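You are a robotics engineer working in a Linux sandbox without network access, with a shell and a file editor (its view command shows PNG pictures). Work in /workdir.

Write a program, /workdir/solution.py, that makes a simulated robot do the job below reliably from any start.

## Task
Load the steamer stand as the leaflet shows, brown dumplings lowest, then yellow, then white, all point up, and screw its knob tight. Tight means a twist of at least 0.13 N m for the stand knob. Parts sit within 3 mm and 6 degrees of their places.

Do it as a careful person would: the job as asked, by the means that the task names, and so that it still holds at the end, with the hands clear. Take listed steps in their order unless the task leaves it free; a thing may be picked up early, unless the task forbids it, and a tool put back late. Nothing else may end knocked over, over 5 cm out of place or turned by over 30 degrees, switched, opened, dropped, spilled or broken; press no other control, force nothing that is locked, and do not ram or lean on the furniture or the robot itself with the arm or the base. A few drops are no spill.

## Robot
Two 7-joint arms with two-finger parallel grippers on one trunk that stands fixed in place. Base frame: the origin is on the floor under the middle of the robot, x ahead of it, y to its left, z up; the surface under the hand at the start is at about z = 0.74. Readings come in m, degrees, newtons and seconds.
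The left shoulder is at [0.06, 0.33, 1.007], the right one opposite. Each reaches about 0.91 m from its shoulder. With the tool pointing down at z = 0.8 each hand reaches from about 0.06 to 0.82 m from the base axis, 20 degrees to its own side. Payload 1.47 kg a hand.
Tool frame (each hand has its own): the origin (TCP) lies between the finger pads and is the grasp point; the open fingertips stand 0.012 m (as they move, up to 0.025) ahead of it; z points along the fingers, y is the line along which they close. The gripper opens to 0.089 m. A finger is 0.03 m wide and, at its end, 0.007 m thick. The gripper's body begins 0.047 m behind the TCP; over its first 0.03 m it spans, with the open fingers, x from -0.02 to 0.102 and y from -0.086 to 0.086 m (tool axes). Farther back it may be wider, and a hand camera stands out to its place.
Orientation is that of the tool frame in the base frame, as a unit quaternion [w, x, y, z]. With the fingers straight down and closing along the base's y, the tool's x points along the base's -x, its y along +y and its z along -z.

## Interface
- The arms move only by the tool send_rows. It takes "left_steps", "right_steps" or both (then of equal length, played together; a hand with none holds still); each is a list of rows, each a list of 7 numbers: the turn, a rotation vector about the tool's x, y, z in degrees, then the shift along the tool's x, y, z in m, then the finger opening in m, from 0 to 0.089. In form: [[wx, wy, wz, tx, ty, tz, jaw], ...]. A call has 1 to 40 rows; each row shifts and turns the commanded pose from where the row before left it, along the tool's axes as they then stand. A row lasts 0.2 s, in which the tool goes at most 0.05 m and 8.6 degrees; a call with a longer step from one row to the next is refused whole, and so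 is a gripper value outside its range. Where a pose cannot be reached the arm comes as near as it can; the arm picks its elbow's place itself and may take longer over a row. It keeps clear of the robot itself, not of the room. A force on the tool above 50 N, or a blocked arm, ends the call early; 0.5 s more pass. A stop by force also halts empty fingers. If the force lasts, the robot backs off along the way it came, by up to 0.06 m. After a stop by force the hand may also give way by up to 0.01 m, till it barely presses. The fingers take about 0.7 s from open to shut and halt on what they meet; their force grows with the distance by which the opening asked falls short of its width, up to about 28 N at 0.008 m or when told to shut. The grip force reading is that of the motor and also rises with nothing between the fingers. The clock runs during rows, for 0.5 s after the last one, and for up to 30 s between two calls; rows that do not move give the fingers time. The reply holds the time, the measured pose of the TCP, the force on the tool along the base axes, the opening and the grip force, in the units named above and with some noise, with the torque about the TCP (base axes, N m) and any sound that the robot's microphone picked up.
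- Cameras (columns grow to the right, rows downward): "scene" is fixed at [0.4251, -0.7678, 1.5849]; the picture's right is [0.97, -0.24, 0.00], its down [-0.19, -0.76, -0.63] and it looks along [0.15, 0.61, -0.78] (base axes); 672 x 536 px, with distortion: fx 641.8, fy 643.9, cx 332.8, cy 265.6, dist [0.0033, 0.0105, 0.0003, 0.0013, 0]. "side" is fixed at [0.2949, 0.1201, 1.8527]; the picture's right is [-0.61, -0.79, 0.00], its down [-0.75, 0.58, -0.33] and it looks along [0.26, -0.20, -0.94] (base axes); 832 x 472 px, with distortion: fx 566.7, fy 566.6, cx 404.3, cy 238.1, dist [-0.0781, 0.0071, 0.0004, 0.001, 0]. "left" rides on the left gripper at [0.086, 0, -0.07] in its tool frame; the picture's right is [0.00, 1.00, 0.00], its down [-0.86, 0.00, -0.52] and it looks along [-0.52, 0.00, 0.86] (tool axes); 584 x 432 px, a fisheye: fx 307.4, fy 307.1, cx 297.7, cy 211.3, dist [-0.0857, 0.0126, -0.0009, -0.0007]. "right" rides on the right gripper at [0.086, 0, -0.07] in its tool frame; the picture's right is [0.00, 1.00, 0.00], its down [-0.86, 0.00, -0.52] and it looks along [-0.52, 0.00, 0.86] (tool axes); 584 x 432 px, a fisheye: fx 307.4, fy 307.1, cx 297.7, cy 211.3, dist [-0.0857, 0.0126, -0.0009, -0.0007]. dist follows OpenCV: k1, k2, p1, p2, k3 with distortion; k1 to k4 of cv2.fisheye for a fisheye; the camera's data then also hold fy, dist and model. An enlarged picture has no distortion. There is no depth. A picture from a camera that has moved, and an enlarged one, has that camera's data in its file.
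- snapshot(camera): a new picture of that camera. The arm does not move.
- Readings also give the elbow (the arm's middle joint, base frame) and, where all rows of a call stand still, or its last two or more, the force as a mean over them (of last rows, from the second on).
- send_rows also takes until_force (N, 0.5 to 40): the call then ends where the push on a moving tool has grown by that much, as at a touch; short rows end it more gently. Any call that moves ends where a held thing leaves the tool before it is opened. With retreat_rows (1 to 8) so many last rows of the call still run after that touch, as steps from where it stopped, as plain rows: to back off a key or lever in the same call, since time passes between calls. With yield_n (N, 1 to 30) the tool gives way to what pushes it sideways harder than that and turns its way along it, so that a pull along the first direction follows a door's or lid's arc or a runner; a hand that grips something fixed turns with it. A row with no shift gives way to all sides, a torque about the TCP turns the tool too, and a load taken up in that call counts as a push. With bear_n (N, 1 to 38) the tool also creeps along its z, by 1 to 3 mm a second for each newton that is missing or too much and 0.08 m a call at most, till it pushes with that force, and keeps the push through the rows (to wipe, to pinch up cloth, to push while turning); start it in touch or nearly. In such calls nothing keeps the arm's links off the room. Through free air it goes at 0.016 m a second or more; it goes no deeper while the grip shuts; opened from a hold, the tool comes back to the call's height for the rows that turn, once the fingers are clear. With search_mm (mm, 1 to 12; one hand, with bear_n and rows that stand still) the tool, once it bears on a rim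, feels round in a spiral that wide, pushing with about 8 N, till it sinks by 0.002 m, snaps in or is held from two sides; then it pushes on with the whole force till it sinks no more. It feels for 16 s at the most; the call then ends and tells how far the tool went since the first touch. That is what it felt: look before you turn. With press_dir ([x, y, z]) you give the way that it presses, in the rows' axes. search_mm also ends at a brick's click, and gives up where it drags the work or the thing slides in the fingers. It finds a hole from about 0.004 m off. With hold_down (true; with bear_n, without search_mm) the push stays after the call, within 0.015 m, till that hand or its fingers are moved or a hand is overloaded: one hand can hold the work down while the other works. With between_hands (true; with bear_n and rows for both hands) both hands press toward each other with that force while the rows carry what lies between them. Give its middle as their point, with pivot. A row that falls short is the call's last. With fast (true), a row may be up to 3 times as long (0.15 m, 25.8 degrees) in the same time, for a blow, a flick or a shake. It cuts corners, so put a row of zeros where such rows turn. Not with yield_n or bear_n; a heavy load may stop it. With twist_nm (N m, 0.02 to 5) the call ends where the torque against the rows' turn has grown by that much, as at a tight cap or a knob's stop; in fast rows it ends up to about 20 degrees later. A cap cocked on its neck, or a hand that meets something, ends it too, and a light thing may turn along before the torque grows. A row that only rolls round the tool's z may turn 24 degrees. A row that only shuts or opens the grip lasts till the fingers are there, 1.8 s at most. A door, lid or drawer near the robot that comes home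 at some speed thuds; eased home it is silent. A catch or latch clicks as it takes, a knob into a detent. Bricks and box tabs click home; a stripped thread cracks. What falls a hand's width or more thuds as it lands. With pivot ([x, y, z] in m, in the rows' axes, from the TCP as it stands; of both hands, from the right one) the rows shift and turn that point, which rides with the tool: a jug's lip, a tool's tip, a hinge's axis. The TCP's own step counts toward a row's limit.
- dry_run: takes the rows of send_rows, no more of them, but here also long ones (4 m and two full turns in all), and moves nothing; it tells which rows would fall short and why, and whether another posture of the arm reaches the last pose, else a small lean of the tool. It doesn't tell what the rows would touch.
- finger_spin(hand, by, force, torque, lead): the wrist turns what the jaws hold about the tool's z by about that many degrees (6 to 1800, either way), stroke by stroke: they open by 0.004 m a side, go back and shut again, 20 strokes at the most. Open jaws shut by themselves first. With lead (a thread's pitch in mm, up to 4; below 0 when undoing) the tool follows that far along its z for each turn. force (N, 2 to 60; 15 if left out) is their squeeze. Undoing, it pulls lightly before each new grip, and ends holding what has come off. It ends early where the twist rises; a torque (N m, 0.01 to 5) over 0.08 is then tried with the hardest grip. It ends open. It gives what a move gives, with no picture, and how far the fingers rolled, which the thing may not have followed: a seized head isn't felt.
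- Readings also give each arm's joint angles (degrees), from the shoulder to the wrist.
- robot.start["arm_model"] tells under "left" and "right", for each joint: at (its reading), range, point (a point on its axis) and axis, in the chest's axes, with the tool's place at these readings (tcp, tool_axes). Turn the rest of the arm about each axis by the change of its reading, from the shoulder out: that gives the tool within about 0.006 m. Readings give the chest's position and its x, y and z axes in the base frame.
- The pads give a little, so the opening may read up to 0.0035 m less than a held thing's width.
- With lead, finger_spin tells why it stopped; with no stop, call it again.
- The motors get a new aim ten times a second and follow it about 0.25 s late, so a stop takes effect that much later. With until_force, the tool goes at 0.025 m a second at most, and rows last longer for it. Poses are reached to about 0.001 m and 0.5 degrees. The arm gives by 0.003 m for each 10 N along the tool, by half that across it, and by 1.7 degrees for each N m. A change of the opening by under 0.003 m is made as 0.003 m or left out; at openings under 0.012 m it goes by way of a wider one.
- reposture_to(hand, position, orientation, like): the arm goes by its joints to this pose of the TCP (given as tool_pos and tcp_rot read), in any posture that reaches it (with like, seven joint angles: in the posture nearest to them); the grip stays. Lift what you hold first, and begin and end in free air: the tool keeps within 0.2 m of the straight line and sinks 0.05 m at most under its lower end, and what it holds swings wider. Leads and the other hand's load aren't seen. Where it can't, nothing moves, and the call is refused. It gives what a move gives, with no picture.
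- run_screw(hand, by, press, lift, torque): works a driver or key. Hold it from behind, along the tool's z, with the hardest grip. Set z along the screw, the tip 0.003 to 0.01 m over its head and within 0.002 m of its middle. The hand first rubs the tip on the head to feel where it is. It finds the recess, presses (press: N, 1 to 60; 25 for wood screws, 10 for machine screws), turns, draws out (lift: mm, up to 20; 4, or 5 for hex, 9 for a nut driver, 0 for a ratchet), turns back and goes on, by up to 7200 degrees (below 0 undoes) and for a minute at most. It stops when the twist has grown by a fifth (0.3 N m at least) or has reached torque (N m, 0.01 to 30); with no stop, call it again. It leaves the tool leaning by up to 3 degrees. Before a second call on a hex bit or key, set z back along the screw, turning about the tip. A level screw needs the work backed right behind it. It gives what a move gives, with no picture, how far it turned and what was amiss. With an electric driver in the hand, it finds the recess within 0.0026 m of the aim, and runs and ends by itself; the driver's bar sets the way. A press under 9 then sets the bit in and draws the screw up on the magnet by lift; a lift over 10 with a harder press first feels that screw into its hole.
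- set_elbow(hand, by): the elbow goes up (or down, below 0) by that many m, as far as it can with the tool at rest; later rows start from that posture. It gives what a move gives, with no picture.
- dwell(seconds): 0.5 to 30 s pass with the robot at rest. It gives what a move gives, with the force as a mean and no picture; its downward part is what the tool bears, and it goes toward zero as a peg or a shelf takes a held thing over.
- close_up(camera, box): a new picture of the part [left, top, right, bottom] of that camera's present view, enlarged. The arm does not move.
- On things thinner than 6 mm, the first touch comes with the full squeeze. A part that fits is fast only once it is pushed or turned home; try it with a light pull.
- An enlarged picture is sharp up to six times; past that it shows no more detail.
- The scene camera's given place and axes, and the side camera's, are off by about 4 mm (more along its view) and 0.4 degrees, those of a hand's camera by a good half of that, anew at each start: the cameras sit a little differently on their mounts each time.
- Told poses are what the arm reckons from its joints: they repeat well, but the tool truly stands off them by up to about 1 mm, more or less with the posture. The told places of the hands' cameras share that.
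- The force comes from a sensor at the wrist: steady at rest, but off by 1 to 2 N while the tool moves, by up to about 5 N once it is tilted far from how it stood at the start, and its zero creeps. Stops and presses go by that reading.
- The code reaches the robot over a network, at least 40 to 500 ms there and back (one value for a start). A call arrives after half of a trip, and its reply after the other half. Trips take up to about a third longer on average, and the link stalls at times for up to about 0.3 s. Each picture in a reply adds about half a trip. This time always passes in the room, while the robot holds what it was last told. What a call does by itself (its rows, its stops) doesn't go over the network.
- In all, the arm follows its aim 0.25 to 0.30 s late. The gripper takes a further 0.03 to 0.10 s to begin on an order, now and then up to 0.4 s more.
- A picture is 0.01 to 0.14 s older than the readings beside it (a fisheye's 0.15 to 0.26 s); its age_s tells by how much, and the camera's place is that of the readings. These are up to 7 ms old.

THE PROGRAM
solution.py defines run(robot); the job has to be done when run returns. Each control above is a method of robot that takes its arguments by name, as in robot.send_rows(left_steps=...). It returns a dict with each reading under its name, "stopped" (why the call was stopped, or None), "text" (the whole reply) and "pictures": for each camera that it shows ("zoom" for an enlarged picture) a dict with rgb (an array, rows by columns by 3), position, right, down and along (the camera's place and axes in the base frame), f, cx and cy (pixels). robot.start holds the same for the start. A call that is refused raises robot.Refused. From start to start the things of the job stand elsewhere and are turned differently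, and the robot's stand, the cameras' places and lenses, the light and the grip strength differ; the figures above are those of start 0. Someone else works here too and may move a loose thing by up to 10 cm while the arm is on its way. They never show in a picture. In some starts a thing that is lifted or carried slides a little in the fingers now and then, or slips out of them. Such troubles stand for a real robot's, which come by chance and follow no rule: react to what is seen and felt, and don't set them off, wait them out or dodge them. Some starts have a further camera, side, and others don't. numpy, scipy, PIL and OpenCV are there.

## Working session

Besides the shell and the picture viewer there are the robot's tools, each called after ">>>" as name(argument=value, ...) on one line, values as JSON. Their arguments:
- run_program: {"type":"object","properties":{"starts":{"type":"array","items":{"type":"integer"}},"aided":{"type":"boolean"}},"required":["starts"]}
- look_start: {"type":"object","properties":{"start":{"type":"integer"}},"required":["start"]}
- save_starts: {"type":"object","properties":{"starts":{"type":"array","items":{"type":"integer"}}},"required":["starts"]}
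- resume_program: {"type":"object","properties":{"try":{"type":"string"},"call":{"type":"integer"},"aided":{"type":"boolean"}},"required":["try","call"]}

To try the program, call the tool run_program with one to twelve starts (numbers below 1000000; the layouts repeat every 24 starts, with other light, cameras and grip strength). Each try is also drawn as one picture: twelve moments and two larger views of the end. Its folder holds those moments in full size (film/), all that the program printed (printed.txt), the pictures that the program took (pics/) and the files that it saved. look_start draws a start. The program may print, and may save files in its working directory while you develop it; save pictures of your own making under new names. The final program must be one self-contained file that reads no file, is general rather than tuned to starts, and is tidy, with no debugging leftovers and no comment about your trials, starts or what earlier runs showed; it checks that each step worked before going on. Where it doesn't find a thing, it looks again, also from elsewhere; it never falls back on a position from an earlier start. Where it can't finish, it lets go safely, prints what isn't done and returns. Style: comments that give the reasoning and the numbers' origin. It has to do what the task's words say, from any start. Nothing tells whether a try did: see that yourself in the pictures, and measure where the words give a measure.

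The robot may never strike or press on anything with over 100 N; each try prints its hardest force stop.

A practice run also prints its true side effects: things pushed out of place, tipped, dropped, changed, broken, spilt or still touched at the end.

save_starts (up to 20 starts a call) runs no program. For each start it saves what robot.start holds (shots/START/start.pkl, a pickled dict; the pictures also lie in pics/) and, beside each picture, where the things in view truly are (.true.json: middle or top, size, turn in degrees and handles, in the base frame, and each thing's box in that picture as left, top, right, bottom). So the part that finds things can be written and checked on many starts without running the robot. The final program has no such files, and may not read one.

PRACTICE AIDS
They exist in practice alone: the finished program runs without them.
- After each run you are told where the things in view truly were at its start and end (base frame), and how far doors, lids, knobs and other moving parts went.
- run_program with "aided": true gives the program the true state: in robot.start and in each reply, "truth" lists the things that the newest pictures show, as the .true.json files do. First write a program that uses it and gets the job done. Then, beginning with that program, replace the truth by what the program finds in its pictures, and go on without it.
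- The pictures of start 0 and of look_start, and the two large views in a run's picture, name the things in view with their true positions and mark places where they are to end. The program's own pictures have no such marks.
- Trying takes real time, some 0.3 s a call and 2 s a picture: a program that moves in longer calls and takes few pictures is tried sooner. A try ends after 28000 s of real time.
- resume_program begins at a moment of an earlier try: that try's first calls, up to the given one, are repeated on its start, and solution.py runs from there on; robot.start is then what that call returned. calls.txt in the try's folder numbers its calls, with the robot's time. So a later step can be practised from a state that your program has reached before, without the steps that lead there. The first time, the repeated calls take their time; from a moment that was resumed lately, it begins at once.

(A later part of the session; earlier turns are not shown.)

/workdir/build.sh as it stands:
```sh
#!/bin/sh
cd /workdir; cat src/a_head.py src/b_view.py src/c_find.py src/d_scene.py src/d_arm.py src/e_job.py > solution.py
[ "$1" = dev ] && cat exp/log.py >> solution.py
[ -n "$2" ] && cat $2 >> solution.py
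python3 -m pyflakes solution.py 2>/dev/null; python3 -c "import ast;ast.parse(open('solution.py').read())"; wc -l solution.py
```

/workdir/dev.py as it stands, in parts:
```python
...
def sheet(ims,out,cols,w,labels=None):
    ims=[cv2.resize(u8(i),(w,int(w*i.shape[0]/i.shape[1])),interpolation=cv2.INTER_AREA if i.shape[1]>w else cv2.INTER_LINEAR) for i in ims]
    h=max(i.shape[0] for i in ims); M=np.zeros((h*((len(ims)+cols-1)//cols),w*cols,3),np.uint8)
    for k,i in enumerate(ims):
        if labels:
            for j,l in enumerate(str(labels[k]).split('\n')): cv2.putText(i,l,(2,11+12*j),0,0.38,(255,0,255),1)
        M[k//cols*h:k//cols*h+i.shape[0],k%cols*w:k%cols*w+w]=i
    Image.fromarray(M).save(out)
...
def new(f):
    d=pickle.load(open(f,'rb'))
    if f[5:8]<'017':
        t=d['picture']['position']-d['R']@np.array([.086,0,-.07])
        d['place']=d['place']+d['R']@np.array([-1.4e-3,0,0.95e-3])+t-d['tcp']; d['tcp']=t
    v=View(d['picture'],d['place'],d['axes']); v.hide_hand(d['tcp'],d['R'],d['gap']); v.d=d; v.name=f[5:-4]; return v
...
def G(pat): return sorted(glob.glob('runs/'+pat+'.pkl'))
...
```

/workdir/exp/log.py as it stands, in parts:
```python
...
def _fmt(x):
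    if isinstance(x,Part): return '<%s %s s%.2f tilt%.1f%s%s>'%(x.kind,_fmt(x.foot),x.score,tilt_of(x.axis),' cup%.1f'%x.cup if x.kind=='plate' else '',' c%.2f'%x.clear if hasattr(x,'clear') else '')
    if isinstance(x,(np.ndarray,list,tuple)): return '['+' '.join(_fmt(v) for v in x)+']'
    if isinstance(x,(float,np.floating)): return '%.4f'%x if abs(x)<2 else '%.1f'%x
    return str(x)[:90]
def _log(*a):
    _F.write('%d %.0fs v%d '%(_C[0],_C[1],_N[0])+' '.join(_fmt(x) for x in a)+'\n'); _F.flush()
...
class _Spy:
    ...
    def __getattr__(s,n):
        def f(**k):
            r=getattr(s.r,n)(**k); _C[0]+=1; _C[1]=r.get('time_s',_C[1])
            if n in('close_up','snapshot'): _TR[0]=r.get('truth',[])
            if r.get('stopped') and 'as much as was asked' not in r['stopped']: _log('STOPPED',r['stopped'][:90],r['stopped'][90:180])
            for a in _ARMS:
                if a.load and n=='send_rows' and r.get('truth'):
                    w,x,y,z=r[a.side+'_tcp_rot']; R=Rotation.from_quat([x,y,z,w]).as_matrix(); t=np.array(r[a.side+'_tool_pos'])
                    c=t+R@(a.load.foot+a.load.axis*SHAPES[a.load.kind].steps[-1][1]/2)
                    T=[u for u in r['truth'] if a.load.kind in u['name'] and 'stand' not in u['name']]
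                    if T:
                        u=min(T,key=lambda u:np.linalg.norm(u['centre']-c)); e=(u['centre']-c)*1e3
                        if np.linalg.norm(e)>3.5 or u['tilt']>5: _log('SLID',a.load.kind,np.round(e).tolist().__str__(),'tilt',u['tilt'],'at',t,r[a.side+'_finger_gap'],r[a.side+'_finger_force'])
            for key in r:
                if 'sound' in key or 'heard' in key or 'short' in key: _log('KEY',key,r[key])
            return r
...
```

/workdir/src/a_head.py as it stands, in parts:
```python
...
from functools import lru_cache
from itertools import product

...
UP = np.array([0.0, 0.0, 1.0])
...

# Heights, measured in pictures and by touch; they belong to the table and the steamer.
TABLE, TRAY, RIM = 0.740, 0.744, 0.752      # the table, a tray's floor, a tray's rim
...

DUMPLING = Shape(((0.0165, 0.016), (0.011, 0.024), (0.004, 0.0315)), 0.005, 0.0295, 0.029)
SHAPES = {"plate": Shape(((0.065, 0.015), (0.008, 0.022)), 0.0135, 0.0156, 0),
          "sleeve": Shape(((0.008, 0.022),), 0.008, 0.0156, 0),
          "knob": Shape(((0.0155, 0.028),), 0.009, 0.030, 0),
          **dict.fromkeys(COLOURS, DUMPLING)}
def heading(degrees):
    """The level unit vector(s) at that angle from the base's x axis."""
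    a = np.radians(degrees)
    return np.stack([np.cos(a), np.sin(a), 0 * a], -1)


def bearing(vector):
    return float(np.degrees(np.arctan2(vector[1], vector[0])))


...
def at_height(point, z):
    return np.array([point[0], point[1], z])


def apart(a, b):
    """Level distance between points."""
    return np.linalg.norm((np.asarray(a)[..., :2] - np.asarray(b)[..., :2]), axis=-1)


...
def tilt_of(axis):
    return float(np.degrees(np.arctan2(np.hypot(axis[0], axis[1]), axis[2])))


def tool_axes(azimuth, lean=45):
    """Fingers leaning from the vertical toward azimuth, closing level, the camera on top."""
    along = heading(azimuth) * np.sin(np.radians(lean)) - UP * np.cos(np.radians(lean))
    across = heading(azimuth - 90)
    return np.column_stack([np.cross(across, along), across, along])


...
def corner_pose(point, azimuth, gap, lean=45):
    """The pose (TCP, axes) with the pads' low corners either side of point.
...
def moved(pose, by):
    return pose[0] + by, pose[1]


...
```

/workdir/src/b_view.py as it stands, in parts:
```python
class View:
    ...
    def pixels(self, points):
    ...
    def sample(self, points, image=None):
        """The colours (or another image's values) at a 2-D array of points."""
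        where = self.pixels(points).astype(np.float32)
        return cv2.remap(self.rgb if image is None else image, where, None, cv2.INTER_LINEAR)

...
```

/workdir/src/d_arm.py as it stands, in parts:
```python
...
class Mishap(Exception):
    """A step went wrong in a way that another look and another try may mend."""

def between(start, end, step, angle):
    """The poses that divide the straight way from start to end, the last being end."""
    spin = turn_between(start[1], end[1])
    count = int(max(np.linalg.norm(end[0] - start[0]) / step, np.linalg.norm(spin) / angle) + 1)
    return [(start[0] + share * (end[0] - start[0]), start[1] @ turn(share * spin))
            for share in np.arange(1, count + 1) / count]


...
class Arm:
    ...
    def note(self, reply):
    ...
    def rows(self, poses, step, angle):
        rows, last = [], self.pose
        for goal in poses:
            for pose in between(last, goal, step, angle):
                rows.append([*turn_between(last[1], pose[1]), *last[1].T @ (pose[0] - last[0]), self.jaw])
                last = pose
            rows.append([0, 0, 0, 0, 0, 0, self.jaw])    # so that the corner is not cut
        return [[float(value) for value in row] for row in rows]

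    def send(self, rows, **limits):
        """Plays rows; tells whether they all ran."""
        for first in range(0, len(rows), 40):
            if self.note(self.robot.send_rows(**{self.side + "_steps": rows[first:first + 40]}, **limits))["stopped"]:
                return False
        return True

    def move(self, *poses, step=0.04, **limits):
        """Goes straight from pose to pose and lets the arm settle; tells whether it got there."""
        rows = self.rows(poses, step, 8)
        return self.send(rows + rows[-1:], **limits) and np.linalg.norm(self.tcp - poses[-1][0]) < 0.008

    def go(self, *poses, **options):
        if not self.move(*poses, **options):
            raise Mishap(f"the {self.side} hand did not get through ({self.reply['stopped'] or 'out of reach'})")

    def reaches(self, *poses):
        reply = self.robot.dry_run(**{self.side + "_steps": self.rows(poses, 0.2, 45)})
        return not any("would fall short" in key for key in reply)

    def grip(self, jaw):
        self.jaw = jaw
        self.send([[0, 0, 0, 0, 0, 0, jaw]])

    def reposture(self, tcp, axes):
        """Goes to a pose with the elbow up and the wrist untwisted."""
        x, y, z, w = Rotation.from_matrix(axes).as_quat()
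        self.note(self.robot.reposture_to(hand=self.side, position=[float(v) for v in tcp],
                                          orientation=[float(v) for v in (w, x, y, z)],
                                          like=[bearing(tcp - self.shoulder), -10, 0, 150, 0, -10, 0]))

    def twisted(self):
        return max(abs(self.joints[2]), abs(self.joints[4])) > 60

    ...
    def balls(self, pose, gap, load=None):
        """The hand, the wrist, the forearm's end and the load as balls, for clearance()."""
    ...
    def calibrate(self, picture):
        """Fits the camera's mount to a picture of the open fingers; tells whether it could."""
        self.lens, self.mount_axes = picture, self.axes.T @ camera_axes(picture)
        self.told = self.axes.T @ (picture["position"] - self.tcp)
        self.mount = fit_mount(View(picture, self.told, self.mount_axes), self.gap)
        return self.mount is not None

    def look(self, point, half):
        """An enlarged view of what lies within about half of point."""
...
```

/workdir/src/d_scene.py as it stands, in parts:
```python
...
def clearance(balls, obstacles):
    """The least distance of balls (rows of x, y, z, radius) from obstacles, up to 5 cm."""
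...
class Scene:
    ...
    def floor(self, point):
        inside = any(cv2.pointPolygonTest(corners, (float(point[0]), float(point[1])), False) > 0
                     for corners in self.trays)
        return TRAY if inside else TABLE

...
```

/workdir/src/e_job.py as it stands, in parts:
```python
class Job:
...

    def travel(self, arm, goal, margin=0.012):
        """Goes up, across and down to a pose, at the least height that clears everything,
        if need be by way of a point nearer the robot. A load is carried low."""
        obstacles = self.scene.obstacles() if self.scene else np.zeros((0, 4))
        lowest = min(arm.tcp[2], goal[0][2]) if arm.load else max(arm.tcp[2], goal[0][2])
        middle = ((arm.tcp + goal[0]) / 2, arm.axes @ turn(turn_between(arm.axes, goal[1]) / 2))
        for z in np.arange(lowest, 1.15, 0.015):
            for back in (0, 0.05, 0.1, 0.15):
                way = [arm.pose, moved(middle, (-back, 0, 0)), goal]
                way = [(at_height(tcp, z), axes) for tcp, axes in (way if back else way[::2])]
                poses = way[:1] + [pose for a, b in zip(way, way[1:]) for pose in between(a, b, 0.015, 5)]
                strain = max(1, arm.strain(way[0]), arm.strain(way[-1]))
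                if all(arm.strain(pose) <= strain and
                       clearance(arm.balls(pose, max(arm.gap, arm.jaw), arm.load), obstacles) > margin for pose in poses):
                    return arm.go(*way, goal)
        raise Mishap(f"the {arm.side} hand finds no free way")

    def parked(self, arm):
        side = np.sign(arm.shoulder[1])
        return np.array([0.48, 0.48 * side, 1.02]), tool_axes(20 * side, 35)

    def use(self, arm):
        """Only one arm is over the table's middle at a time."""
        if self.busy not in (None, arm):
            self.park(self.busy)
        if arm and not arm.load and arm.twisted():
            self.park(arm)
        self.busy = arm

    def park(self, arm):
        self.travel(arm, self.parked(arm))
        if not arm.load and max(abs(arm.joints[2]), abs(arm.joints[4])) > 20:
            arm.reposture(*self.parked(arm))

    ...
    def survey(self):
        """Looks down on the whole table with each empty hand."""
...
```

View /workdir/o.png

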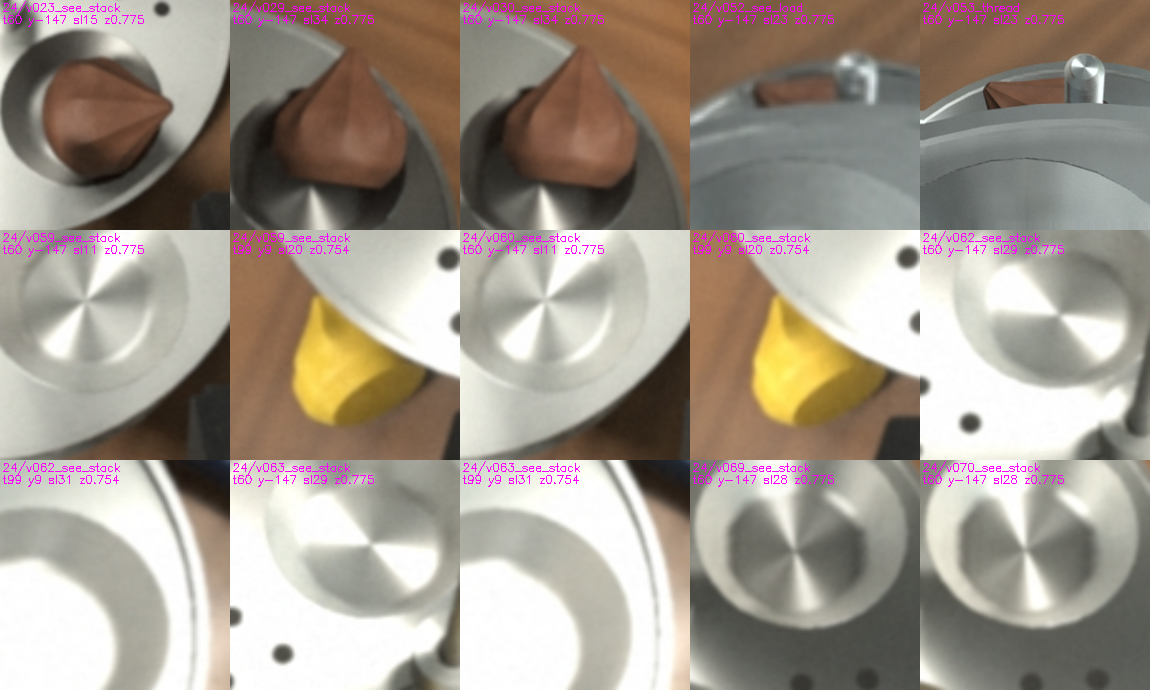

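```bash
cd /workdir && mkdir -p old && cp -r src old/src1 && cat > t10.py <<'E'
from dev import *
def crop(v,P,half):
    c=v.pixels(np.array(P)); r=int(half*v.picture['f']/np.linalg.norm(np.array(P)-v.place))
    return cv2.resize(cv2.getRectSubPix(v.rgb,(2*r,2*r),(float(c[0]),float(c[1]))),(300,300),interpolation=cv2.INTER_CUBIC)
ims=[];L=[]
for pat,P in (('027_start27/v0[0-6][0-9]*',[.7405,-.4128,.754]),('027_start24/v*',[.648,-.454,.758])):
  C=[]
  for f in G(pat):
    v=new(f); c=v.pixels(np.array(P)); d=v.place-P
    if (c>30).all() and (c<554).all() and v.sample(np.array([[P]]),v.free)[0,0]: C.append((tilt_of(d),v))
  for t,v in sorted(C,key=lambda c:-c[0])[:2]: ims.append(np.sqrt(np.clip(crop(v,P,.03),0,255)/255)*300); L.append('%s %d'%(v.name[-12:],t))
sheet(ims,'o.png',4,300,L)
E
python3 t10.py; ls runs/009_start0 runs/011_start0 runs/008_start0| head -40 | tr '\n' ' '
```

```text
runs/008_start0: calls.txt film film.png pics printed.txt solution.py  runs/009_start0: calls.txt film film.png k0.pkl k0.png k1.pkl k1.png k2.pkl k2.png k3.pkl k3.png k40.pkl k40.png k41.pkl k41.png k42.pkl k42.png k43.pkl k43.png k44.pkl k44.png pics printed.txt solution.py  runs/011_start0: calls.txt film film.png k0.pkl k0.png 
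```

View /workdir/o.png

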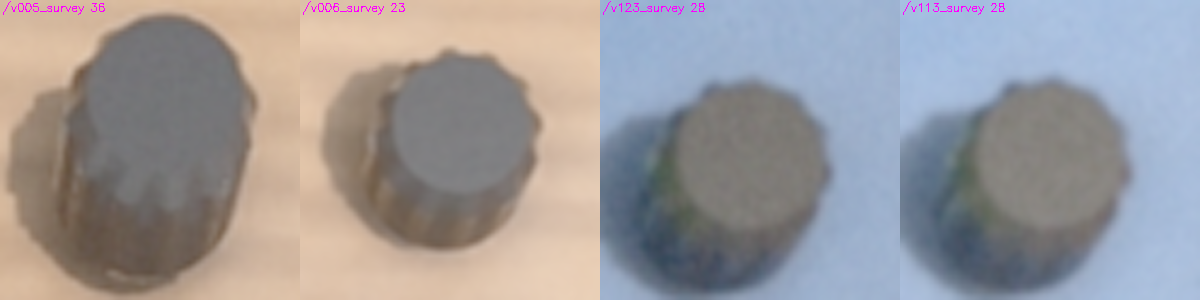

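```bash
cd /workdir && cat > exp/m1.py <<'E'

def run(robot):
    r=_Spy(robot); job=Job(r); arm=job.right
    for a in job.arms: a.calibrate(robot.start["pictures"][a.side])
    for a in job.arms: a.move((at_height(a.tcp,1.1),a.axes)); a.reposture(*job.parked(a))
    job.survey(); S=job.scene
    def T(): return arm.reply.get('truth') or robot.start['truth']
    T0=robot.start['truth']; rng=np.random.default_rng(int(T0[0]['centre'][0]*1000))
    K={645:(.648,-.454),551:(.7405,-.4128)}.get(int(round(T0[0]['centre'][0]*1000)))
    kn=[p for p in S.parts if p.kind=='knob']
    K=K or (kn[0].foot[:2] if kn else None)
    todo=[('knob',np.array([*K,0]))] if K is not None else []
    for name,c in (('sleeve',2),('brown',3),('white',2),('yellow',1)):
        todo+=[(name,np.array(t['centre'])) for t in T0 if name in t['name']][:c]
    spots=[]
    for kind,c in todo:
        foot=at_height(c,S.floor(c)); sh=SHAPES[kind]; az=bearing(foot-arm.shoulder)
        job.use(arm); arm.jaw=sh.width+.015
        pose=corner_pose(foot+.003*UP-.004*heading(az),az,sh.width,55)
        arm.move((at_height(arm.tcp,.93),arm.axes),(at_height(pose[0],.93),pose[1]),moved(pose,.05*UP))
        if kind!='knob' and min(apart(t['centre'],c) for t in T())>.004: continue
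        if not arm.move(pose,step=.01,until_force=4): arm.move(moved(pose,.05*UP)); continue
        arm.grip(sh.jaw); arm.send([[0,0,0,0,0,0,sh.jaw]]*2); mid=arm.axes.T@(foot+.013*UP-arm.tcp)
        for _ in range(3000):
            P=np.array([rng.uniform(.5,.76),rng.uniform(-.52,.05),.775])
            if all(apart(P,t['centre'])>(.14 if 'stand' in t['name'] or 'plate' in t['name'] else .065) for t in T()) and all(apart(P,s)>.08 for s in spots) and clearance(np.array([[*P,0.05]]),S.leaflet)>.04: break
        spots.append(P); R=tool_axes(bearing(P-arm.shoulder)+rng.uniform(-70,70),-25)
        arm.move(moved(pose,.11*UP),(P-R@mid+.11*UP,R),(P-R@mid,R))
        arm.grip(sh.width+.02); arm.move(moved(arm.pose,.13*UP)); _log('mess',kind,P)
    job.park(arm); _TAG[0]='mess'; job.survey()
    todo=[np.array(t['centre']) for t in T() if t['tilt']>30 and t['centre'][2]>.74]+([spots[0]] if K is not None else [])
    for k,c in enumerate(todo):
        c=at_height(c,.755); az=bearing(c-arm.shoulder); job.use(arm); arm.jaw=.07
        _TAG[0]='high'; arm.move((at_height(arm.tcp,.95),arm.axes),(at_height(c-.04*heading(az),.95),tool_axes(az,35))); arm.look(c,.1)
        _TAG[0]='hover'; arm.move(corner_pose(c+.05*UP,az,.03)); arm.look(c,.06)
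    job.park(arm)
E
sed -i 's/0.005, 0.0295, 0.029)/0.0015, 0.0297, 0.029)/' src/a_head.py; ./build.sh dev exp/m1.py
```

```text
1241 solution.py
```

>>> run_program(starts=[24,27,30,31], aided=true)

```text
start 24: the program crashed; ended at 134 s after 53 calls; force stops 0; side effects: none; picture: runs/030_start24/film.png
truly, at the start (base frame, m): steamer stand middle [0.645, -0.067, 0.819], turned -99.0 degrees; steamer plate middle [0.534, 0.206, 0.755], turned -87.0 degrees; brown dumpling middle [0.496, -0.224, 0.759], turned 87.0 degrees; brown dumpling middle [0.577, -0.298, 0.759], turned 127.0 degrees; brown dumpling middle [0.863, -0.426, 0.755], turned 159.0 degrees; spacer sleeve middle [0.465, -0.445, 0.755], turned 87.0 degrees; steamer plate middle [0.668, 0.293, 0.755], turned -87.0 degrees; yellow dumpling middle [0.581, -0.228, 0.759], turned 96.0 degrees; yellow dumpling middle [0.752, -0.227, 0.755], turned 174.0 degrees; yellow dumpling middle [0.489, -0.364, 0.759], turned 176.0 degrees; spacer sleeve middle [0.531, -0.449, 0.755], turned 87.0 degrees; steamer plate middle [0.676, 0.133, 0.755], turned -87.0 degrees; white dumpling middle [0.65, -0.302, 0.759], turned -157.0 degrees; white dumpling middle [0.492, -0.294, 0.759], turned 145.0 degrees; white dumpling middle [0.574, -0.368, 0.759], turned -175.0 degrees; spacer sleeve middle [0.597, -0.452, 0.755], turned 87.0 degrees
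truly, at the end (base frame, m): steamer stand middle [0.645, -0.067, 0.819], turned -99.0 degrees; steamer plate middle [0.534, 0.206, 0.755], turned -87.0 degrees; brown dumpling middle [0.496, -0.224, 0.759], turned 87.0 degrees; brown dumpling middle [0.577, -0.298, 0.759], turned 127.0 degrees; brown dumpling middle [0.866, -0.427, 0.755], turned 159.0 degrees; spacer sleeve middle [0.632, -0.373, 0.752], turned 2.0 degrees; steamer plate middle [0.668, 0.293, 0.755], turned -87.0 degrees; yellow dumpling middle [0.581, -0.228, 0.759], turned 96.0 degrees; yellow dumpling middle [0.752, -0.227, 0.755], turned 174.0 degrees; yellow dumpling middle [0.489, -0.364, 0.759], turned 176.0 degrees; spacer sleeve middle [0.657, -0.373, 0.752], turned 105.0 degrees; steamer plate middle [0.676, 0.133, 0.755], turned -87.0 degrees; white dumpling middle [0.65, -0.302, 0.759], turned -157.0 degrees; white dumpling middle [0.492, -0.294, 0.759], turned 145.0 degrees; white dumpling middle [0.574, -0.368, 0.759], turned -175.0 degrees; spacer sleeve middle [0.597, -0.452, 0.755], turned 87.0 degrees
Traceback (most recent call last):
  File "solution.py", line 1223, in run
    job.use(arm); arm.jaw=sh.width+.015
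    ~~~~~~~^^^^^
  File "solution.py", line 815, in use
    self.park(arm)
    ~~~~~~~~~^^^^^
  File "solution.py", line 819, in park
    self.travel(arm, self.parked(arm))
    ~~~~~~~~~~~^^^^^^^^^^^^^^^^^^^^^^^
  File "solution.py", line 803, in travel
    return arm.go(*way, goal)
           ~~~~~~^^^^^^^^^^^^
  File "solution.py", line 689, in go
    raise Mishap(f"the {self.side} hand did not get through ({self.reply['stopped'] or 'out of reach'})")
<run_path>.Mishap: the right hand did not get through (out of reach)

start 27: the program crashed; ended at 98 s after 43 calls; force stops 0; side effects: none; picture: runs/030_start27/film.png
truly, at the start (base frame, m): steamer stand middle [0.551, -0.021, 0.819], turned -94.0 degrees; steamer plate middle [0.474, 0.252, 0.755], turned -92.0 degrees; brown dumpling middle [0.45, -0.18, 0.759], turned 90.0 degrees; brown dumpling middle [0.535, -0.25, 0.759], turned 130.0 degrees; brown dumpling middle [0.714, -0.142, 0.755], turned 134.0 degrees; spacer sleeve middle [0.43, -0.403, 0.755], turned 90.0 degrees; steamer plate middle [0.633, 0.347, 0.755], turned 8.0 degrees; yellow dumpling middle [0.535, -0.18, 0.759], turned 99.0 degrees; yellow dumpling middle [0.657, -0.408, 0.759], turned 29.0 degrees; yellow dumpling middle [0.45, -0.32, 0.759], turned 179.0 degrees; spacer sleeve middle [0.496, -0.403, 0.755], turned 90.0 degrees; steamer plate middle [0.619, 0.177, 0.755], turned 180.0 degrees; white dumpling middle [0.616, -0.264, 0.759], turned -120.0 degrees; white dumpling middle [0.45, -0.25, 0.759], turned 148.0 degrees; white dumpling middle [0.535, -0.32, 0.759], turned -172.0 degrees; spacer sleeve middle [0.562, -0.403, 0.755], turned 90.0 degrees
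truly, at the end (base frame, m): steamer stand middle [0.551, -0.021, 0.819], turned -94.0 degrees; steamer plate middle [0.474, 0.252, 0.755], turned -92.0 degrees; brown dumpling middle [0.45, -0.18, 0.759], turned 90.0 degrees; brown dumpling middle [0.535, -0.25, 0.759], turned 130.0 degrees; brown dumpling middle [0.714, -0.142, 0.755], turned 134.0 degrees; spacer sleeve middle [0.431, -0.401, 0.755], turned 94.0 degrees; steamer plate middle [0.633, 0.347, 0.755], turned 8.0 degrees; yellow dumpling middle [0.535, -0.18, 0.759], turned 99.0 degrees; yellow dumpling middle [0.657, -0.408, 0.759], turned 29.0 degrees; yellow dumpling middle [0.45, -0.32, 0.759], turned 179.0 degrees; spacer sleeve middle [0.496, -0.403, 0.755], turned 90.0 degrees; steamer plate middle [0.619, 0.177, 0.755], turned 180.0 degrees; white dumpling middle [0.616, -0.264, 0.759], turned -120.0 degrees; white dumpling middle [0.45, -0.25, 0.759], turned 148.0 degrees; white dumpling middle [0.535, -0.32, 0.759], turned -172.0 degrees; spacer sleeve middle [0.562, -0.403, 0.755], turned 90.0 degrees
Traceback (most recent call last):
  File "solution.py", line 1223, in run
    job.use(arm); arm.jaw=sh.width+.015
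    ~~~~~~~^^^^^
  File "solution.py", line 815, in use
    self.park(arm)
    ~~~~~~~~~^^^^^
  File "solution.py", line 819, in park
    self.travel(arm, self.parked(arm))
    ~~~~~~~~~~~^^^^^^^^^^^^^^^^^^^^^^^
  File "solution.py", line 803, in travel
    return arm.go(*way, goal)
           ~~~~~~^^^^^^^^^^^^
  File "solution.py", line 689, in go
    raise Mishap(f"the {self.side} hand did not get through ({self.reply['stopped'] or 'out of reach'})")
<run_path>.Mishap: the right hand did not get through (out of reach)

start 30: the program crashed; ended at 205 s after 80 calls; force stops 0; side effects: none; picture: runs/030_start30/film.png
truly, at the start (base frame, m): steamer stand middle [0.608, 0.077, 0.819], turned -173.0 degrees; steamer plate middle [0.556, 0.341, 0.755], turned -91.0 degrees; brown dumpling middle [0.55, -0.08, 0.759], turned 90.0 degrees; brown dumpling middle [0.635, -0.15, 0.759], turned 130.0 degrees; brown dumpling middle [0.724, -0.103, 0.759], turned -126.0 degrees; spacer sleeve middle [0.53, -0.303, 0.755], turned 90.0 degrees; steamer plate middle [0.696, 0.417, 0.755], turned -91.0 degrees; yellow dumpling middle [0.635, -0.08, 0.759], turned 99.0 degrees; yellow dumpling middle [0.874, -0.179, 0.755], turned -111.0 degrees; yellow dumpling middle [0.55, -0.22, 0.759], turned 179.0 degrees; spacer sleeve middle [0.596, -0.303, 0.755], turned 90.0 degrees; steamer plate middle [0.692, 0.257, 0.755], turned -91.0 degrees; white dumpling middle [0.818, -0.085, 0.755], turned -8.0 degrees; white dumpling middle [0.55, -0.15, 0.759], turned 148.0 degrees; white dumpling middle [0.635, -0.22, 0.759], turned -172.0 degrees; spacer sleeve middle [0.662, -0.303, 0.755], turned 90.0 degrees
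truly, at the end (base frame, m): steamer stand middle [0.608, 0.077, 0.819], turned -173.0 degrees; steamer plate middle [0.556, 0.341, 0.755], turned -91.0 degrees; brown dumpling middle [0.699, -0.447, 0.751], turned 161.0 degrees; brown dumpling middle [0.603, -0.311, 0.758], turned 100.0 degrees; brown dumpling middle [0.719, -0.107, 0.759], turned -119.0 degrees; spacer sleeve middle [0.53, -0.303, 0.755], turned 88.0 degrees; steamer plate middle [0.696, 0.417, 0.755], turned -91.0 degrees; yellow dumpling middle [0.693, -0.311, 0.755], turned -95.0 degrees; yellow dumpling middle [0.874, -0.179, 0.755], turned -111.0 degrees; yellow dumpling middle [0.55, -0.22, 0.759], turned 179.0 degrees; spacer sleeve middle [0.58, -0.439, 0.748], turned 100.0 degrees; steamer plate middle [0.692, 0.257, 0.755], turned -91.0 degrees; white dumpling middle [0.857, -0.101, 0.755], turned 46.0 degrees; white dumpling middle [0.528, -0.508, 0.751], turned 0.0 degrees; white dumpling middle [0.635, -0.22, 0.759], turned -172.0 degrees; spacer sleeve middle [0.662, -0.303, 0.755], turned 90.0 degrees
Traceback (most recent call last):
  File "solution.py", line 1235, in run
    job.park(arm); _TAG[0]='mess'; job.survey()
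    ~~~~~~~~^^^^^
  File "solution.py", line 819, in park
    self.travel(arm, self.parked(arm))
    ~~~~~~~~~~~^^^^^^^^^^^^^^^^^^^^^^^
  File "solution.py", line 803, in travel
    return arm.go(*way, goal)
           ~~~~~~^^^^^^^^^^^^
  File "solution.py", line 689, in go
    raise Mishap(f"the {self.side} hand did not get through ({self.reply['stopped'] or 'out of reach'})")
<run_path>.Mishap: the right hand did not get through (out of reach)

start 31: the program crashed; ended at 96 s after 43 calls; force stops 0; side effects: none; picture: runs/030_start31/film.png
truly, at the start (base frame, m): steamer stand middle [0.557, 0.131, 0.819], turned -167.0 degrees; steamer plate middle [0.516, 0.388, 0.755], turned -92.0 degrees; brown dumpling middle [0.491, -0.02, 0.759], turned 90.0 degrees; brown dumpling middle [0.575, -0.09, 0.759], turned 130.0 degrees; brown dumpling middle [0.783, -0.238, 0.755], turned -70.0 degrees; spacer sleeve middle [0.47, -0.242, 0.755], turned 90.0 degrees; steamer plate middle [0.657, 0.464, 0.755], turned -92.0 degrees; yellow dumpling middle [0.576, -0.02, 0.759], turned 99.0 degrees; yellow dumpling middle [0.741, -0.124, 0.755], turned -102.0 degrees; yellow dumpling middle [0.49, -0.16, 0.759], turned 179.0 degrees; spacer sleeve middle [0.536, -0.243, 0.755], turned 90.0 degrees; steamer plate middle [0.652, 0.304, 0.755], turned -92.0 degrees; white dumpling middle [0.644, -0.066, 0.759], turned -69.0 degrees; white dumpling middle [0.49, -0.09, 0.759], turned 148.0 degrees; white dumpling middle [0.575, -0.16, 0.759], turned -172.0 degrees; spacer sleeve middle [0.602, -0.243, 0.755], turned 90.0 degrees
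truly, at the end (base frame, m): steamer stand middle [0.557, 0.131, 0.819], turned -167.0 degrees; steamer plate middle [0.516, 0.388, 0.755], turned -92.0 degrees; brown dumpling middle [0.491, -0.02, 0.759], turned 90.0 degrees; brown dumpling middle [0.575, -0.09, 0.759], turned 130.0 degrees; brown dumpling middle [0.783, -0.238, 0.755], turned -70.0 degrees; spacer sleeve middle [0.742, -0.003, 0.748], turned -92.0 degrees; steamer plate middle [0.657, 0.464, 0.755], turned -92.0 degrees; yellow dumpling middle [0.576, -0.02, 0.759], turned 99.0 degrees; yellow dumpling middle [0.741, -0.124, 0.755], turned -102.0 degrees; yellow dumpling middle [0.49, -0.16, 0.759], turned 179.0 degrees; spacer sleeve middle [0.536, -0.243, 0.755], turned 90.0 degrees; steamer plate middle [0.652, 0.304, 0.755], turned -92.0 degrees; white dumpling middle [0.644, -0.066, 0.759], turned -69.0 degrees; white dumpling middle [0.49, -0.09, 0.759], turned 148.0 degrees; white dumpling middle [0.575, -0.16, 0.759], turned -172.0 degrees; spacer sleeve middle [0.602, -0.243, 0.755], turned 90.0 degrees
Traceback (most recent call last):
  File "solution.py", line 1223, in run
    job.use(arm); arm.jaw=sh.width+.015
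    ~~~~~~~^^^^^
  File "solution.py", line 815, in use
    self.park(arm)
    ~~~~~~~~~^^^^^
  File "solution.py", line 819, in park
    self.travel(arm, self.parked(arm))
    ~~~~~~~~~~~^^^^^^^^^^^^^^^^^^^^^^^
  File "solution.py", line 803, in travel
    return arm.go(*way, goal)
           ~~~~~~^^^^^^^^^^^^
  File "solution.py", line 689, in go
    raise Mishap(f"the {self.side} hand did not get through ({self.reply['stopped'] or 'out of reach'})")
<run_path>.Mishap: the right hand did not get through (out of reach)
```

```bash
cd /workdir && cat > t10.py <<'E'
from dev import *
ims=[];L=[]
for f in G('030_start*/v*hover'):
    v=new(f); t=min(v.d['truth'],key=lambda t:apart(t['centre'],v.d['point']))
    ims.append(v.rgb[100:484,100:484]); L.append('%s %s'%(v.name[9:16],(t['name'][:3],t['tilt']) if apart(t['centre'],v.d['point'])<.01 else 'knob?'))
sheet(ims,'o.png',8,170,L)
E
python3 t10.py
```

```text
Traceback (most recent call last):
  File "/workdir/t10.py", line 6, in <module>
    sheet(ims,'o.png',8,170,L)
    ~~~~~^^^^^^^^^^^^^^^^^^^^^
  File "/workdir/dev.py", line 26, in sheet
    h=max(i.shape[0] for i in ims); M=np.zeros((h*((len(ims)+cols-1)//cols),w*cols,3),np.uint8)
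ValueError: max() iterable argument is empty
```

View /workdir/o.png

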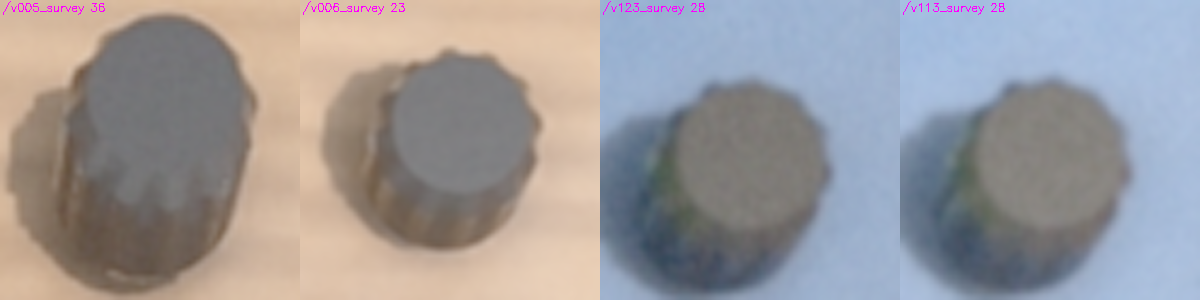

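```bash
cd /workdir && python3 - <<'E'
p='src/e_job.py'; s=open(p).read()
a=s.index("    def travel("); b=s.index("    def parked(")
s=s[:a]+'''    def routes(self, arm, goal, margin):
        """The ways to a pose that clear everything and seem within reach, the lowest first:
        up, across and down, if need be by way of a point nearer the robot."""
        obstacles = self.scene.obstacles() if self.scene else np.zeros((0, 4))
        start, gap = arm.pose, max(arm.gap, arm.jaw)
        strain = max(0.9, arm.strain(start), arm.strain(goal)) + 0.01
        for z, back in product(np.arange(min(start[0][2], goal[0][2]), 1.12, 0.02), (0, 0.05, 0.1, 0.15)):
            first, last = ((at_height(tcp, max(z, tcp[2])), axes) for tcp, axes in (start, goal))
            middle = moved(between(first, last, np.inf, np.inf, 2)[0], (-back, 0, 0))
            poses = [first] + between(first, middle, 0.015, 5) + between(middle, last, 0.015, 5)
            if (all(arm.strain(pose) < strain for pose in poses) and
                    all(clearance(arm.balls(pose, gap, arm.load), obstacles) > margin for pose in poses)):
                yield [first, middle, last, goal] if back else [first, last, goal]

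    def travel(self, arm, goal, margin=0.008):
        for _ in range(2):
            for route in islice(self.routes(arm, goal, margin), 6):
                if arm.reaches(*route):
                    return arm.go(*route)
            arm.raise_elbow()
        raise Mishap(f"the {arm.side} hand finds no free way")

'''+s[b:]
open(p,'w').write(s)
p='src/a_head.py'; s=open(p).read()
s=s.replace("import product","import islice, product")
open(p,'w').write(s)
p='src/d_arm.py'; s=open(p).read()
s=s.replace("def between(start, end, step, angle):","def between(start, end, step, angle, least=1):")
s=s.replace("count = int(max(np.linalg.norm(end[0] - start[0]) / step, np.linalg.norm(spin) / angle) + 1)","count = max(int(max(np.linalg.norm(end[0] - start[0]) / step, np.linalg.norm(spin) / angle) + 1), least)")
s=s.replace("""        for goal in poses:
            for pose in between(last, goal, step, angle):""","""        for goal in poses:
            if rows and np.allclose(goal[0], last[0]) and np.allclose(goal[1], last[1]):
                continue
            for pose in between(last, goal, step, angle):""")
s=s.replace("""    def twisted(self):""","""    def raise_elbow(self):
        self.note(self.robot.set_elbow(hand=self.side, by=0.3))

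    def twisted(self):""")
open(p,'w').write(s)
p='exp/log.py'; s=open(p).read()
s=s.replace("_log('KEY',key,r[key])","_F.write('%d KEY %s %s %s\\n'%(_C[0],key,r['text'][:330].replace('\\n',';') if n=='dry_run' else r[key],[_fmt(np.round(a.joints)) for a in _ARMS] if n=='dry_run' else ''))")
open(p,'w').write(s)
s=open('exp/m1.py').read()
s=s.replace("    T0=robot","""    L=job.left; job.use(L)
    for n in range(8):
        t=[t for t in (L.reply.get('truth') or robot.start['truth']) if 'plate' in t['name']]; t=t[n%len(t)]
        if t['tilt']>3: continue
        c=np.array(t['centre']); az=bearing(c-L.shoulder); L.jaw=.03
        pose=corner_pose(c+.0025*UP,az,.0156); L.move((at_height(L.tcp,.86),L.axes),moved(pose,.05*UP))
        if not L.move(pose,step=.01,until_force=4): L.move(moved(pose,.05*UP)); continue
        L.grip(0); off=c-L.tcp; t0=L.reply['time_s']; tl=0
        for k,d in enumerate([(0,0,.04),(0,-.05,.04),(0,-.05,.15),(0,0,.04)]*3):
            ok=L.move(moved(pose,np.array(d)),step=.015)
            u=min([u for u in L.reply['truth'] if 'plate' in u['name']],key=lambda u:np.linalg.norm(u['centre']-L.tcp-off)); e=(u['centre']-L.tcp-off)*1e3
            if not ok or np.linalg.norm(e)>1.8 or abs(u['tilt']-tl)>1: _log('PLATE',n,k,L.reply['time_s']-t0,str(np.round(e)),u['tilt'],L.gap); off=u['centre']-L.tcp; tl=u['tilt']
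            if L.gap<.01: break
        else: L.move((at_height(pose[0],c[2]-off[2]+.001),pose[1]),step=.015)
        L.grip(.03); L.move((at_height(L.tcp,.86),L.axes))
    T0=robot""")
s=s.replace("arm.move((at_height(arm.tcp,.93),arm.axes),(at_height(pose[0],.93),pose[1]),moved(pose,.05*UP))","job.travel(arm,moved(pose,.06*UP))")
s=s.replace("P=np.array([rng.uniform(.5,.76),rng.uniform(-.52,.05),.775])","P=np.array([rng.uniform(.48,.72),rng.uniform(-.54,.05),.775]); R=tool_axes(bearing(P-arm.shoulder)+rng.uniform(-70,70),-25)\n            if arm.strain((P+.09*UP,R))>.7: continue")
s=s.replace("spots.append(P); R=tool_axes(bearing(P-arm.shoulder)+rng.uniform(-70,70),-25)","spots.append(P)")
s=s.replace("arm.move(moved(pose,.11*UP),(P-R@mid+.11*UP,R),(P-R@mid,R))","arm.move(moved(pose,.08*UP),(P-R@mid+.07*UP,R),(P-R@mid,R))").replace("arm.move(moved(arm.pose,.13*UP))","arm.move(moved(arm.pose,.06*UP))")
s=s.replace("arm.move((at_height(arm.tcp,.95),arm.axes),(at_height(c-.04*heading(az),.95),tool_axes(az,35)))","job.travel(arm,(at_height(c-.04*heading(az),.95),tool_axes(az,35)))")
s=s.replace("def run(robot):","def run(robot):\n    try: run2(robot)\n    except Mishap as e: print(e)\ndef run2(robot):")
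open('exp/m1.py','w').write(s)
E
./build.sh dev exp/m1.py
```

```text
1270 solution.py
```

>>> run_program(starts=[24,27,28,29], aided=true)

```text
start 24: the program ran to its end; ended at 665 s after 345 calls; force stops 0; side effects: none; picture: runs/031_start24/film.png
truly, at the start (base frame, m): steamer stand middle [0.645, -0.067, 0.819], turned -99.0 degrees; steamer plate middle [0.534, 0.206, 0.755], turned -87.0 degrees; brown dumpling middle [0.496, -0.224, 0.759], turned 87.0 degrees; brown dumpling middle [0.577, -0.298, 0.759], turned 127.0 degrees; brown dumpling middle [0.863, -0.426, 0.755], turned 159.0 degrees; spacer sleeve middle [0.465, -0.445, 0.755], turned 87.0 degrees; steamer plate middle [0.668, 0.293, 0.755], turned -87.0 degrees; yellow dumpling middle [0.581, -0.228, 0.759], turned 96.0 degrees; yellow dumpling middle [0.752, -0.227, 0.755], turned 174.0 degrees; yellow dumpling middle [0.489, -0.364, 0.759], turned 176.0 degrees; spacer sleeve middle [0.531, -0.449, 0.755], turned 87.0 degrees; steamer plate middle [0.676, 0.133, 0.755], turned -87.0 degrees; white dumpling middle [0.65, -0.302, 0.759], turned -157.0 degrees; white dumpling middle [0.492, -0.294, 0.759], turned 145.0 degrees; white dumpling middle [0.574, -0.368, 0.759], turned -175.0 degrees; spacer sleeve middle [0.597, -0.452, 0.755], turned 87.0 degrees
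truly, at the end (base frame, m): steamer stand middle [0.645, -0.067, 0.819], turned -99.0 degrees; steamer plate middle [0.536, 0.207, 0.755], turned -88.0 degrees; brown dumpling middle [0.507, -0.092, 0.751], turned 140.0 degrees; brown dumpling middle [0.493, -0.182, 0.758], turned 147.0 degrees; brown dumpling middle [0.528, -0.445, 0.755], turned 47.0 degrees; spacer sleeve middle [0.674, -0.446, 0.752], turned 137.0 degrees; steamer plate middle [0.667, 0.293, 0.755], turned -81.0 degrees; yellow dumpling middle [0.659, -0.271, 0.755], turned 139.0 degrees; yellow dumpling middle [0.752, -0.227, 0.755], turned 174.0 degrees; yellow dumpling middle [0.489, -0.364, 0.759], turned 176.0 degrees; spacer sleeve middle [0.515, 0.014, 0.748], turned 102.0 degrees; steamer plate middle [0.677, 0.134, 0.755], turned -90.0 degrees; white dumpling middle [0.64, -0.538, 0.751], turned -33.0 degrees; white dumpling middle [0.671, -0.355, 0.755], turned 27.0 degrees; white dumpling middle [0.574, -0.368, 0.759], turned -175.0 degrees; spacer sleeve middle [0.597, -0.452, 0.755], turned 87.0 degrees

start 27: the program ran to its end; ended at 650 s after 358 calls; force stops 0; side effects: none; picture: runs/031_start27/film.png
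truly, at the start (base frame, m): steamer stand middle [0.551, -0.021, 0.819], turned -94.0 degrees; steamer plate middle [0.474, 0.252, 0.755], turned -92.0 degrees; brown dumpling middle [0.45, -0.18, 0.759], turned 90.0 degrees; brown dumpling middle [0.535, -0.25, 0.759], turned 130.0 degrees; brown dumpling middle [0.714, -0.142, 0.755], turned 134.0 degrees; spacer sleeve middle [0.43, -0.403, 0.755], turned 90.0 degrees; steamer plate middle [0.633, 0.347, 0.755], turned 8.0 degrees; yellow dumpling middle [0.535, -0.18, 0.759], turned 99.0 degrees; yellow dumpling middle [0.657, -0.408, 0.759], turned 29.0 degrees; yellow dumpling middle [0.45, -0.32, 0.759], turned 179.0 degrees; spacer sleeve middle [0.496, -0.403, 0.755], turned 90.0 degrees; steamer plate middle [0.619, 0.177, 0.755], turned 180.0 degrees; white dumpling middle [0.616, -0.264, 0.759], turned -120.0 degrees; white dumpling middle [0.45, -0.25, 0.759], turned 148.0 degrees; white dumpling middle [0.535, -0.32, 0.759], turned -172.0 degrees; spacer sleeve middle [0.562, -0.403, 0.755], turned 90.0 degrees
truly, at the end (base frame, m): steamer stand middle [0.551, -0.021, 0.819], turned -94.0 degrees; steamer plate middle [0.474, 0.25, 0.755], turned -89.0 degrees; brown dumpling middle [0.51, -0.512, 0.751], turned -52.0 degrees; brown dumpling middle [0.496, -0.392, 0.755], turned 9.0 degrees; brown dumpling middle [0.561, -0.245, 0.755], turned 82.0 degrees; spacer sleeve middle [0.579, -0.331, 0.752], turned -30.0 degrees; steamer plate middle [0.632, 0.345, 0.755], turned 9.0 degrees; yellow dumpling middle [0.646, -0.253, 0.755], turned 96.0 degrees; yellow dumpling middle [0.657, -0.408, 0.759], turned 29.0 degrees; yellow dumpling middle [0.45, -0.32, 0.759], turned 179.0 degrees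; spacer sleeve middle [0.642, -0.166, 0.752], turned 160.0 degrees; steamer plate middle [0.621, 0.175, 0.755], turned 179.0 degrees; white dumpling middle [0.706, -0.354, 0.751], turned -42.0 degrees; white dumpling middle [0.684, -0.479, 0.751], turned 105.0 degrees; white dumpling middle [0.535, -0.32, 0.759], turned -172.0 degrees; spacer sleeve middle [0.562, -0.403, 0.755], turned 90.0 degrees

start 28: the program ran to its end; ended at 344 s after 193 calls; force stops 0; side effects: none; picture: runs/031_start28/film.png
truly, at the start (base frame, m): steamer stand middle [0.61, 0.127, 0.819], turned -74.0 degrees; steamer plate middle [0.536, 0.417, 0.755], turned -91.0 degrees; brown dumpling middle [0.488, -0.031, 0.759], turned 89.0 degrees; brown dumpling middle [0.571, -0.103, 0.759], turned 129.0 degrees; brown dumpling middle [0.687, -0.225, 0.759], turned 109.0 degrees; spacer sleeve middle [0.462, -0.253, 0.755], turned 89.0 degrees; steamer plate middle [0.675, 0.494, 0.755], turned -91.0 degrees; yellow dumpling middle [0.573, -0.033, 0.759], turned 98.0 degrees; yellow dumpling middle [0.756, -0.054, 0.755], turned -80.0 degrees; yellow dumpling middle [0.484, -0.171, 0.759], turned 178.0 degrees; spacer sleeve middle [0.528, -0.255, 0.755], turned 89.0 degrees; steamer plate middle [0.673, 0.334, 0.755], turned -91.0 degrees; white dumpling middle [0.695, -0.084, 0.759], turned 164.0 degrees; white dumpling middle [0.486, -0.101, 0.759], turned 147.0 degrees; white dumpling middle [0.569, -0.173, 0.759], turned -173.0 degrees; spacer sleeve middle [0.594, -0.257, 0.755], turned 89.0 degrees
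truly, at the end (base frame, m): steamer stand middle [0.61, 0.127, 0.819], turned -74.0 degrees; steamer plate middle [0.528, 0.478, 0.755], turned -89.0 degrees; brown dumpling middle [0.488, -0.031, 0.759], turned 89.0 degrees; brown dumpling middle [0.571, -0.103, 0.759], turned 129.0 degrees; brown dumpling middle [0.687, -0.225, 0.759], turned 109.0 degrees; spacer sleeve middle [0.462, -0.253, 0.755], turned 89.0 degrees; steamer plate middle [0.675, 0.495, 0.755], turned -91.0 degrees; yellow dumpling middle [0.573, -0.033, 0.759], turned 98.0 degrees; yellow dumpling middle [0.756, -0.054, 0.755], turned -80.0 degrees; yellow dumpling middle [0.484, -0.171, 0.759], turned 178.0 degrees; spacer sleeve middle [0.528, -0.255, 0.755], turned 89.0 degrees; steamer plate middle [0.673, 0.334, 0.755], turned -98.0 degrees; white dumpling middle [0.695, -0.084, 0.759], turned 164.0 degrees; white dumpling middle [0.486, -0.101, 0.759], turned 147.0 degrees; white dumpling middle [0.569, -0.173, 0.759], turned -173.0 degrees; spacer sleeve middle [0.594, -0.257, 0.755], turned 89.0 degrees
the right hand finds no free way

start 29: the program ran to its end; ended at 594 s after 348 calls; force stops 0; side effects: none; picture: runs/031_start29/film.png
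truly, at the start (base frame, m): steamer stand middle [0.594, 0.107, 0.819], turned -7.0 degrees; steamer plate middle [0.536, 0.366, 0.755], turned -94.0 degrees; brown dumpling middle [0.488, -0.049, 0.759], turned 92.0 degrees; brown dumpling middle [0.576, -0.116, 0.759], turned 132.0 degrees; brown dumpling middle [0.708, -0.224, 0.759], turned 129.0 degrees; spacer sleeve middle [0.477, -0.273, 0.755], turned 92.0 degrees; steamer plate middle [0.679, 0.436, 0.755], turned -94.0 degrees; yellow dumpling middle [0.573, -0.046, 0.759], turned 101.0 degrees; yellow dumpling middle [0.824, -0.184, 0.755], turned 61.0 degrees; yellow dumpling middle [0.494, -0.189, 0.759], turned -179.0 degrees; spacer sleeve middle [0.543, -0.27, 0.755], turned 92.0 degrees; steamer plate middle [0.668, 0.276, 0.755], turned -94.0 degrees; white dumpling middle [0.759, -0.063, 0.755], turned -147.0 degrees; white dumpling middle [0.491, -0.119, 0.759], turned 150.0 degrees; white dumpling middle [0.579, -0.186, 0.759], turned -170.0 degrees; spacer sleeve middle [0.609, -0.268, 0.755], turned 92.0 degrees
truly, at the end (base frame, m): steamer stand middle [0.594, 0.107, 0.819], turned -7.0 degrees; steamer plate middle [0.536, 0.363, 0.755], turned -96.0 degrees; brown dumpling middle [0.664, -0.415, 0.751], turned 107.0 degrees; brown dumpling middle [0.51, -0.5, 0.751], turned 74.0 degrees; brown dumpling middle [0.528, -0.277, 0.755], turned 133.0 degrees; spacer sleeve middle [0.719, -0.337, 0.748], turned 178.0 degrees; steamer plate middle [0.687, 0.387, 0.757], turned -98.0 degrees; yellow dumpling middle [0.586, -0.099, 0.755], turned 107.0 degrees; yellow dumpling middle [0.824, -0.184, 0.755], turned 61.0 degrees; yellow dumpling middle [0.494, -0.189, 0.759], turned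 -179.0 degrees; spacer sleeve middle [0.547, -0.416, 0.751], turned 111.0 degrees; steamer plate middle [0.657, 0.27, 0.755], turned -82.0 degrees; white dumpling middle [0.495, -0.017, 0.755], turned 29.0 degrees; white dumpling middle [0.649, -0.189, 0.755], turned 151.0 degrees; white dumpling middle [0.579, -0.186, 0.759], turned -170.0 degrees; spacer sleeve middle [0.609, -0.268, 0.755], turned 92.0 degrees
```

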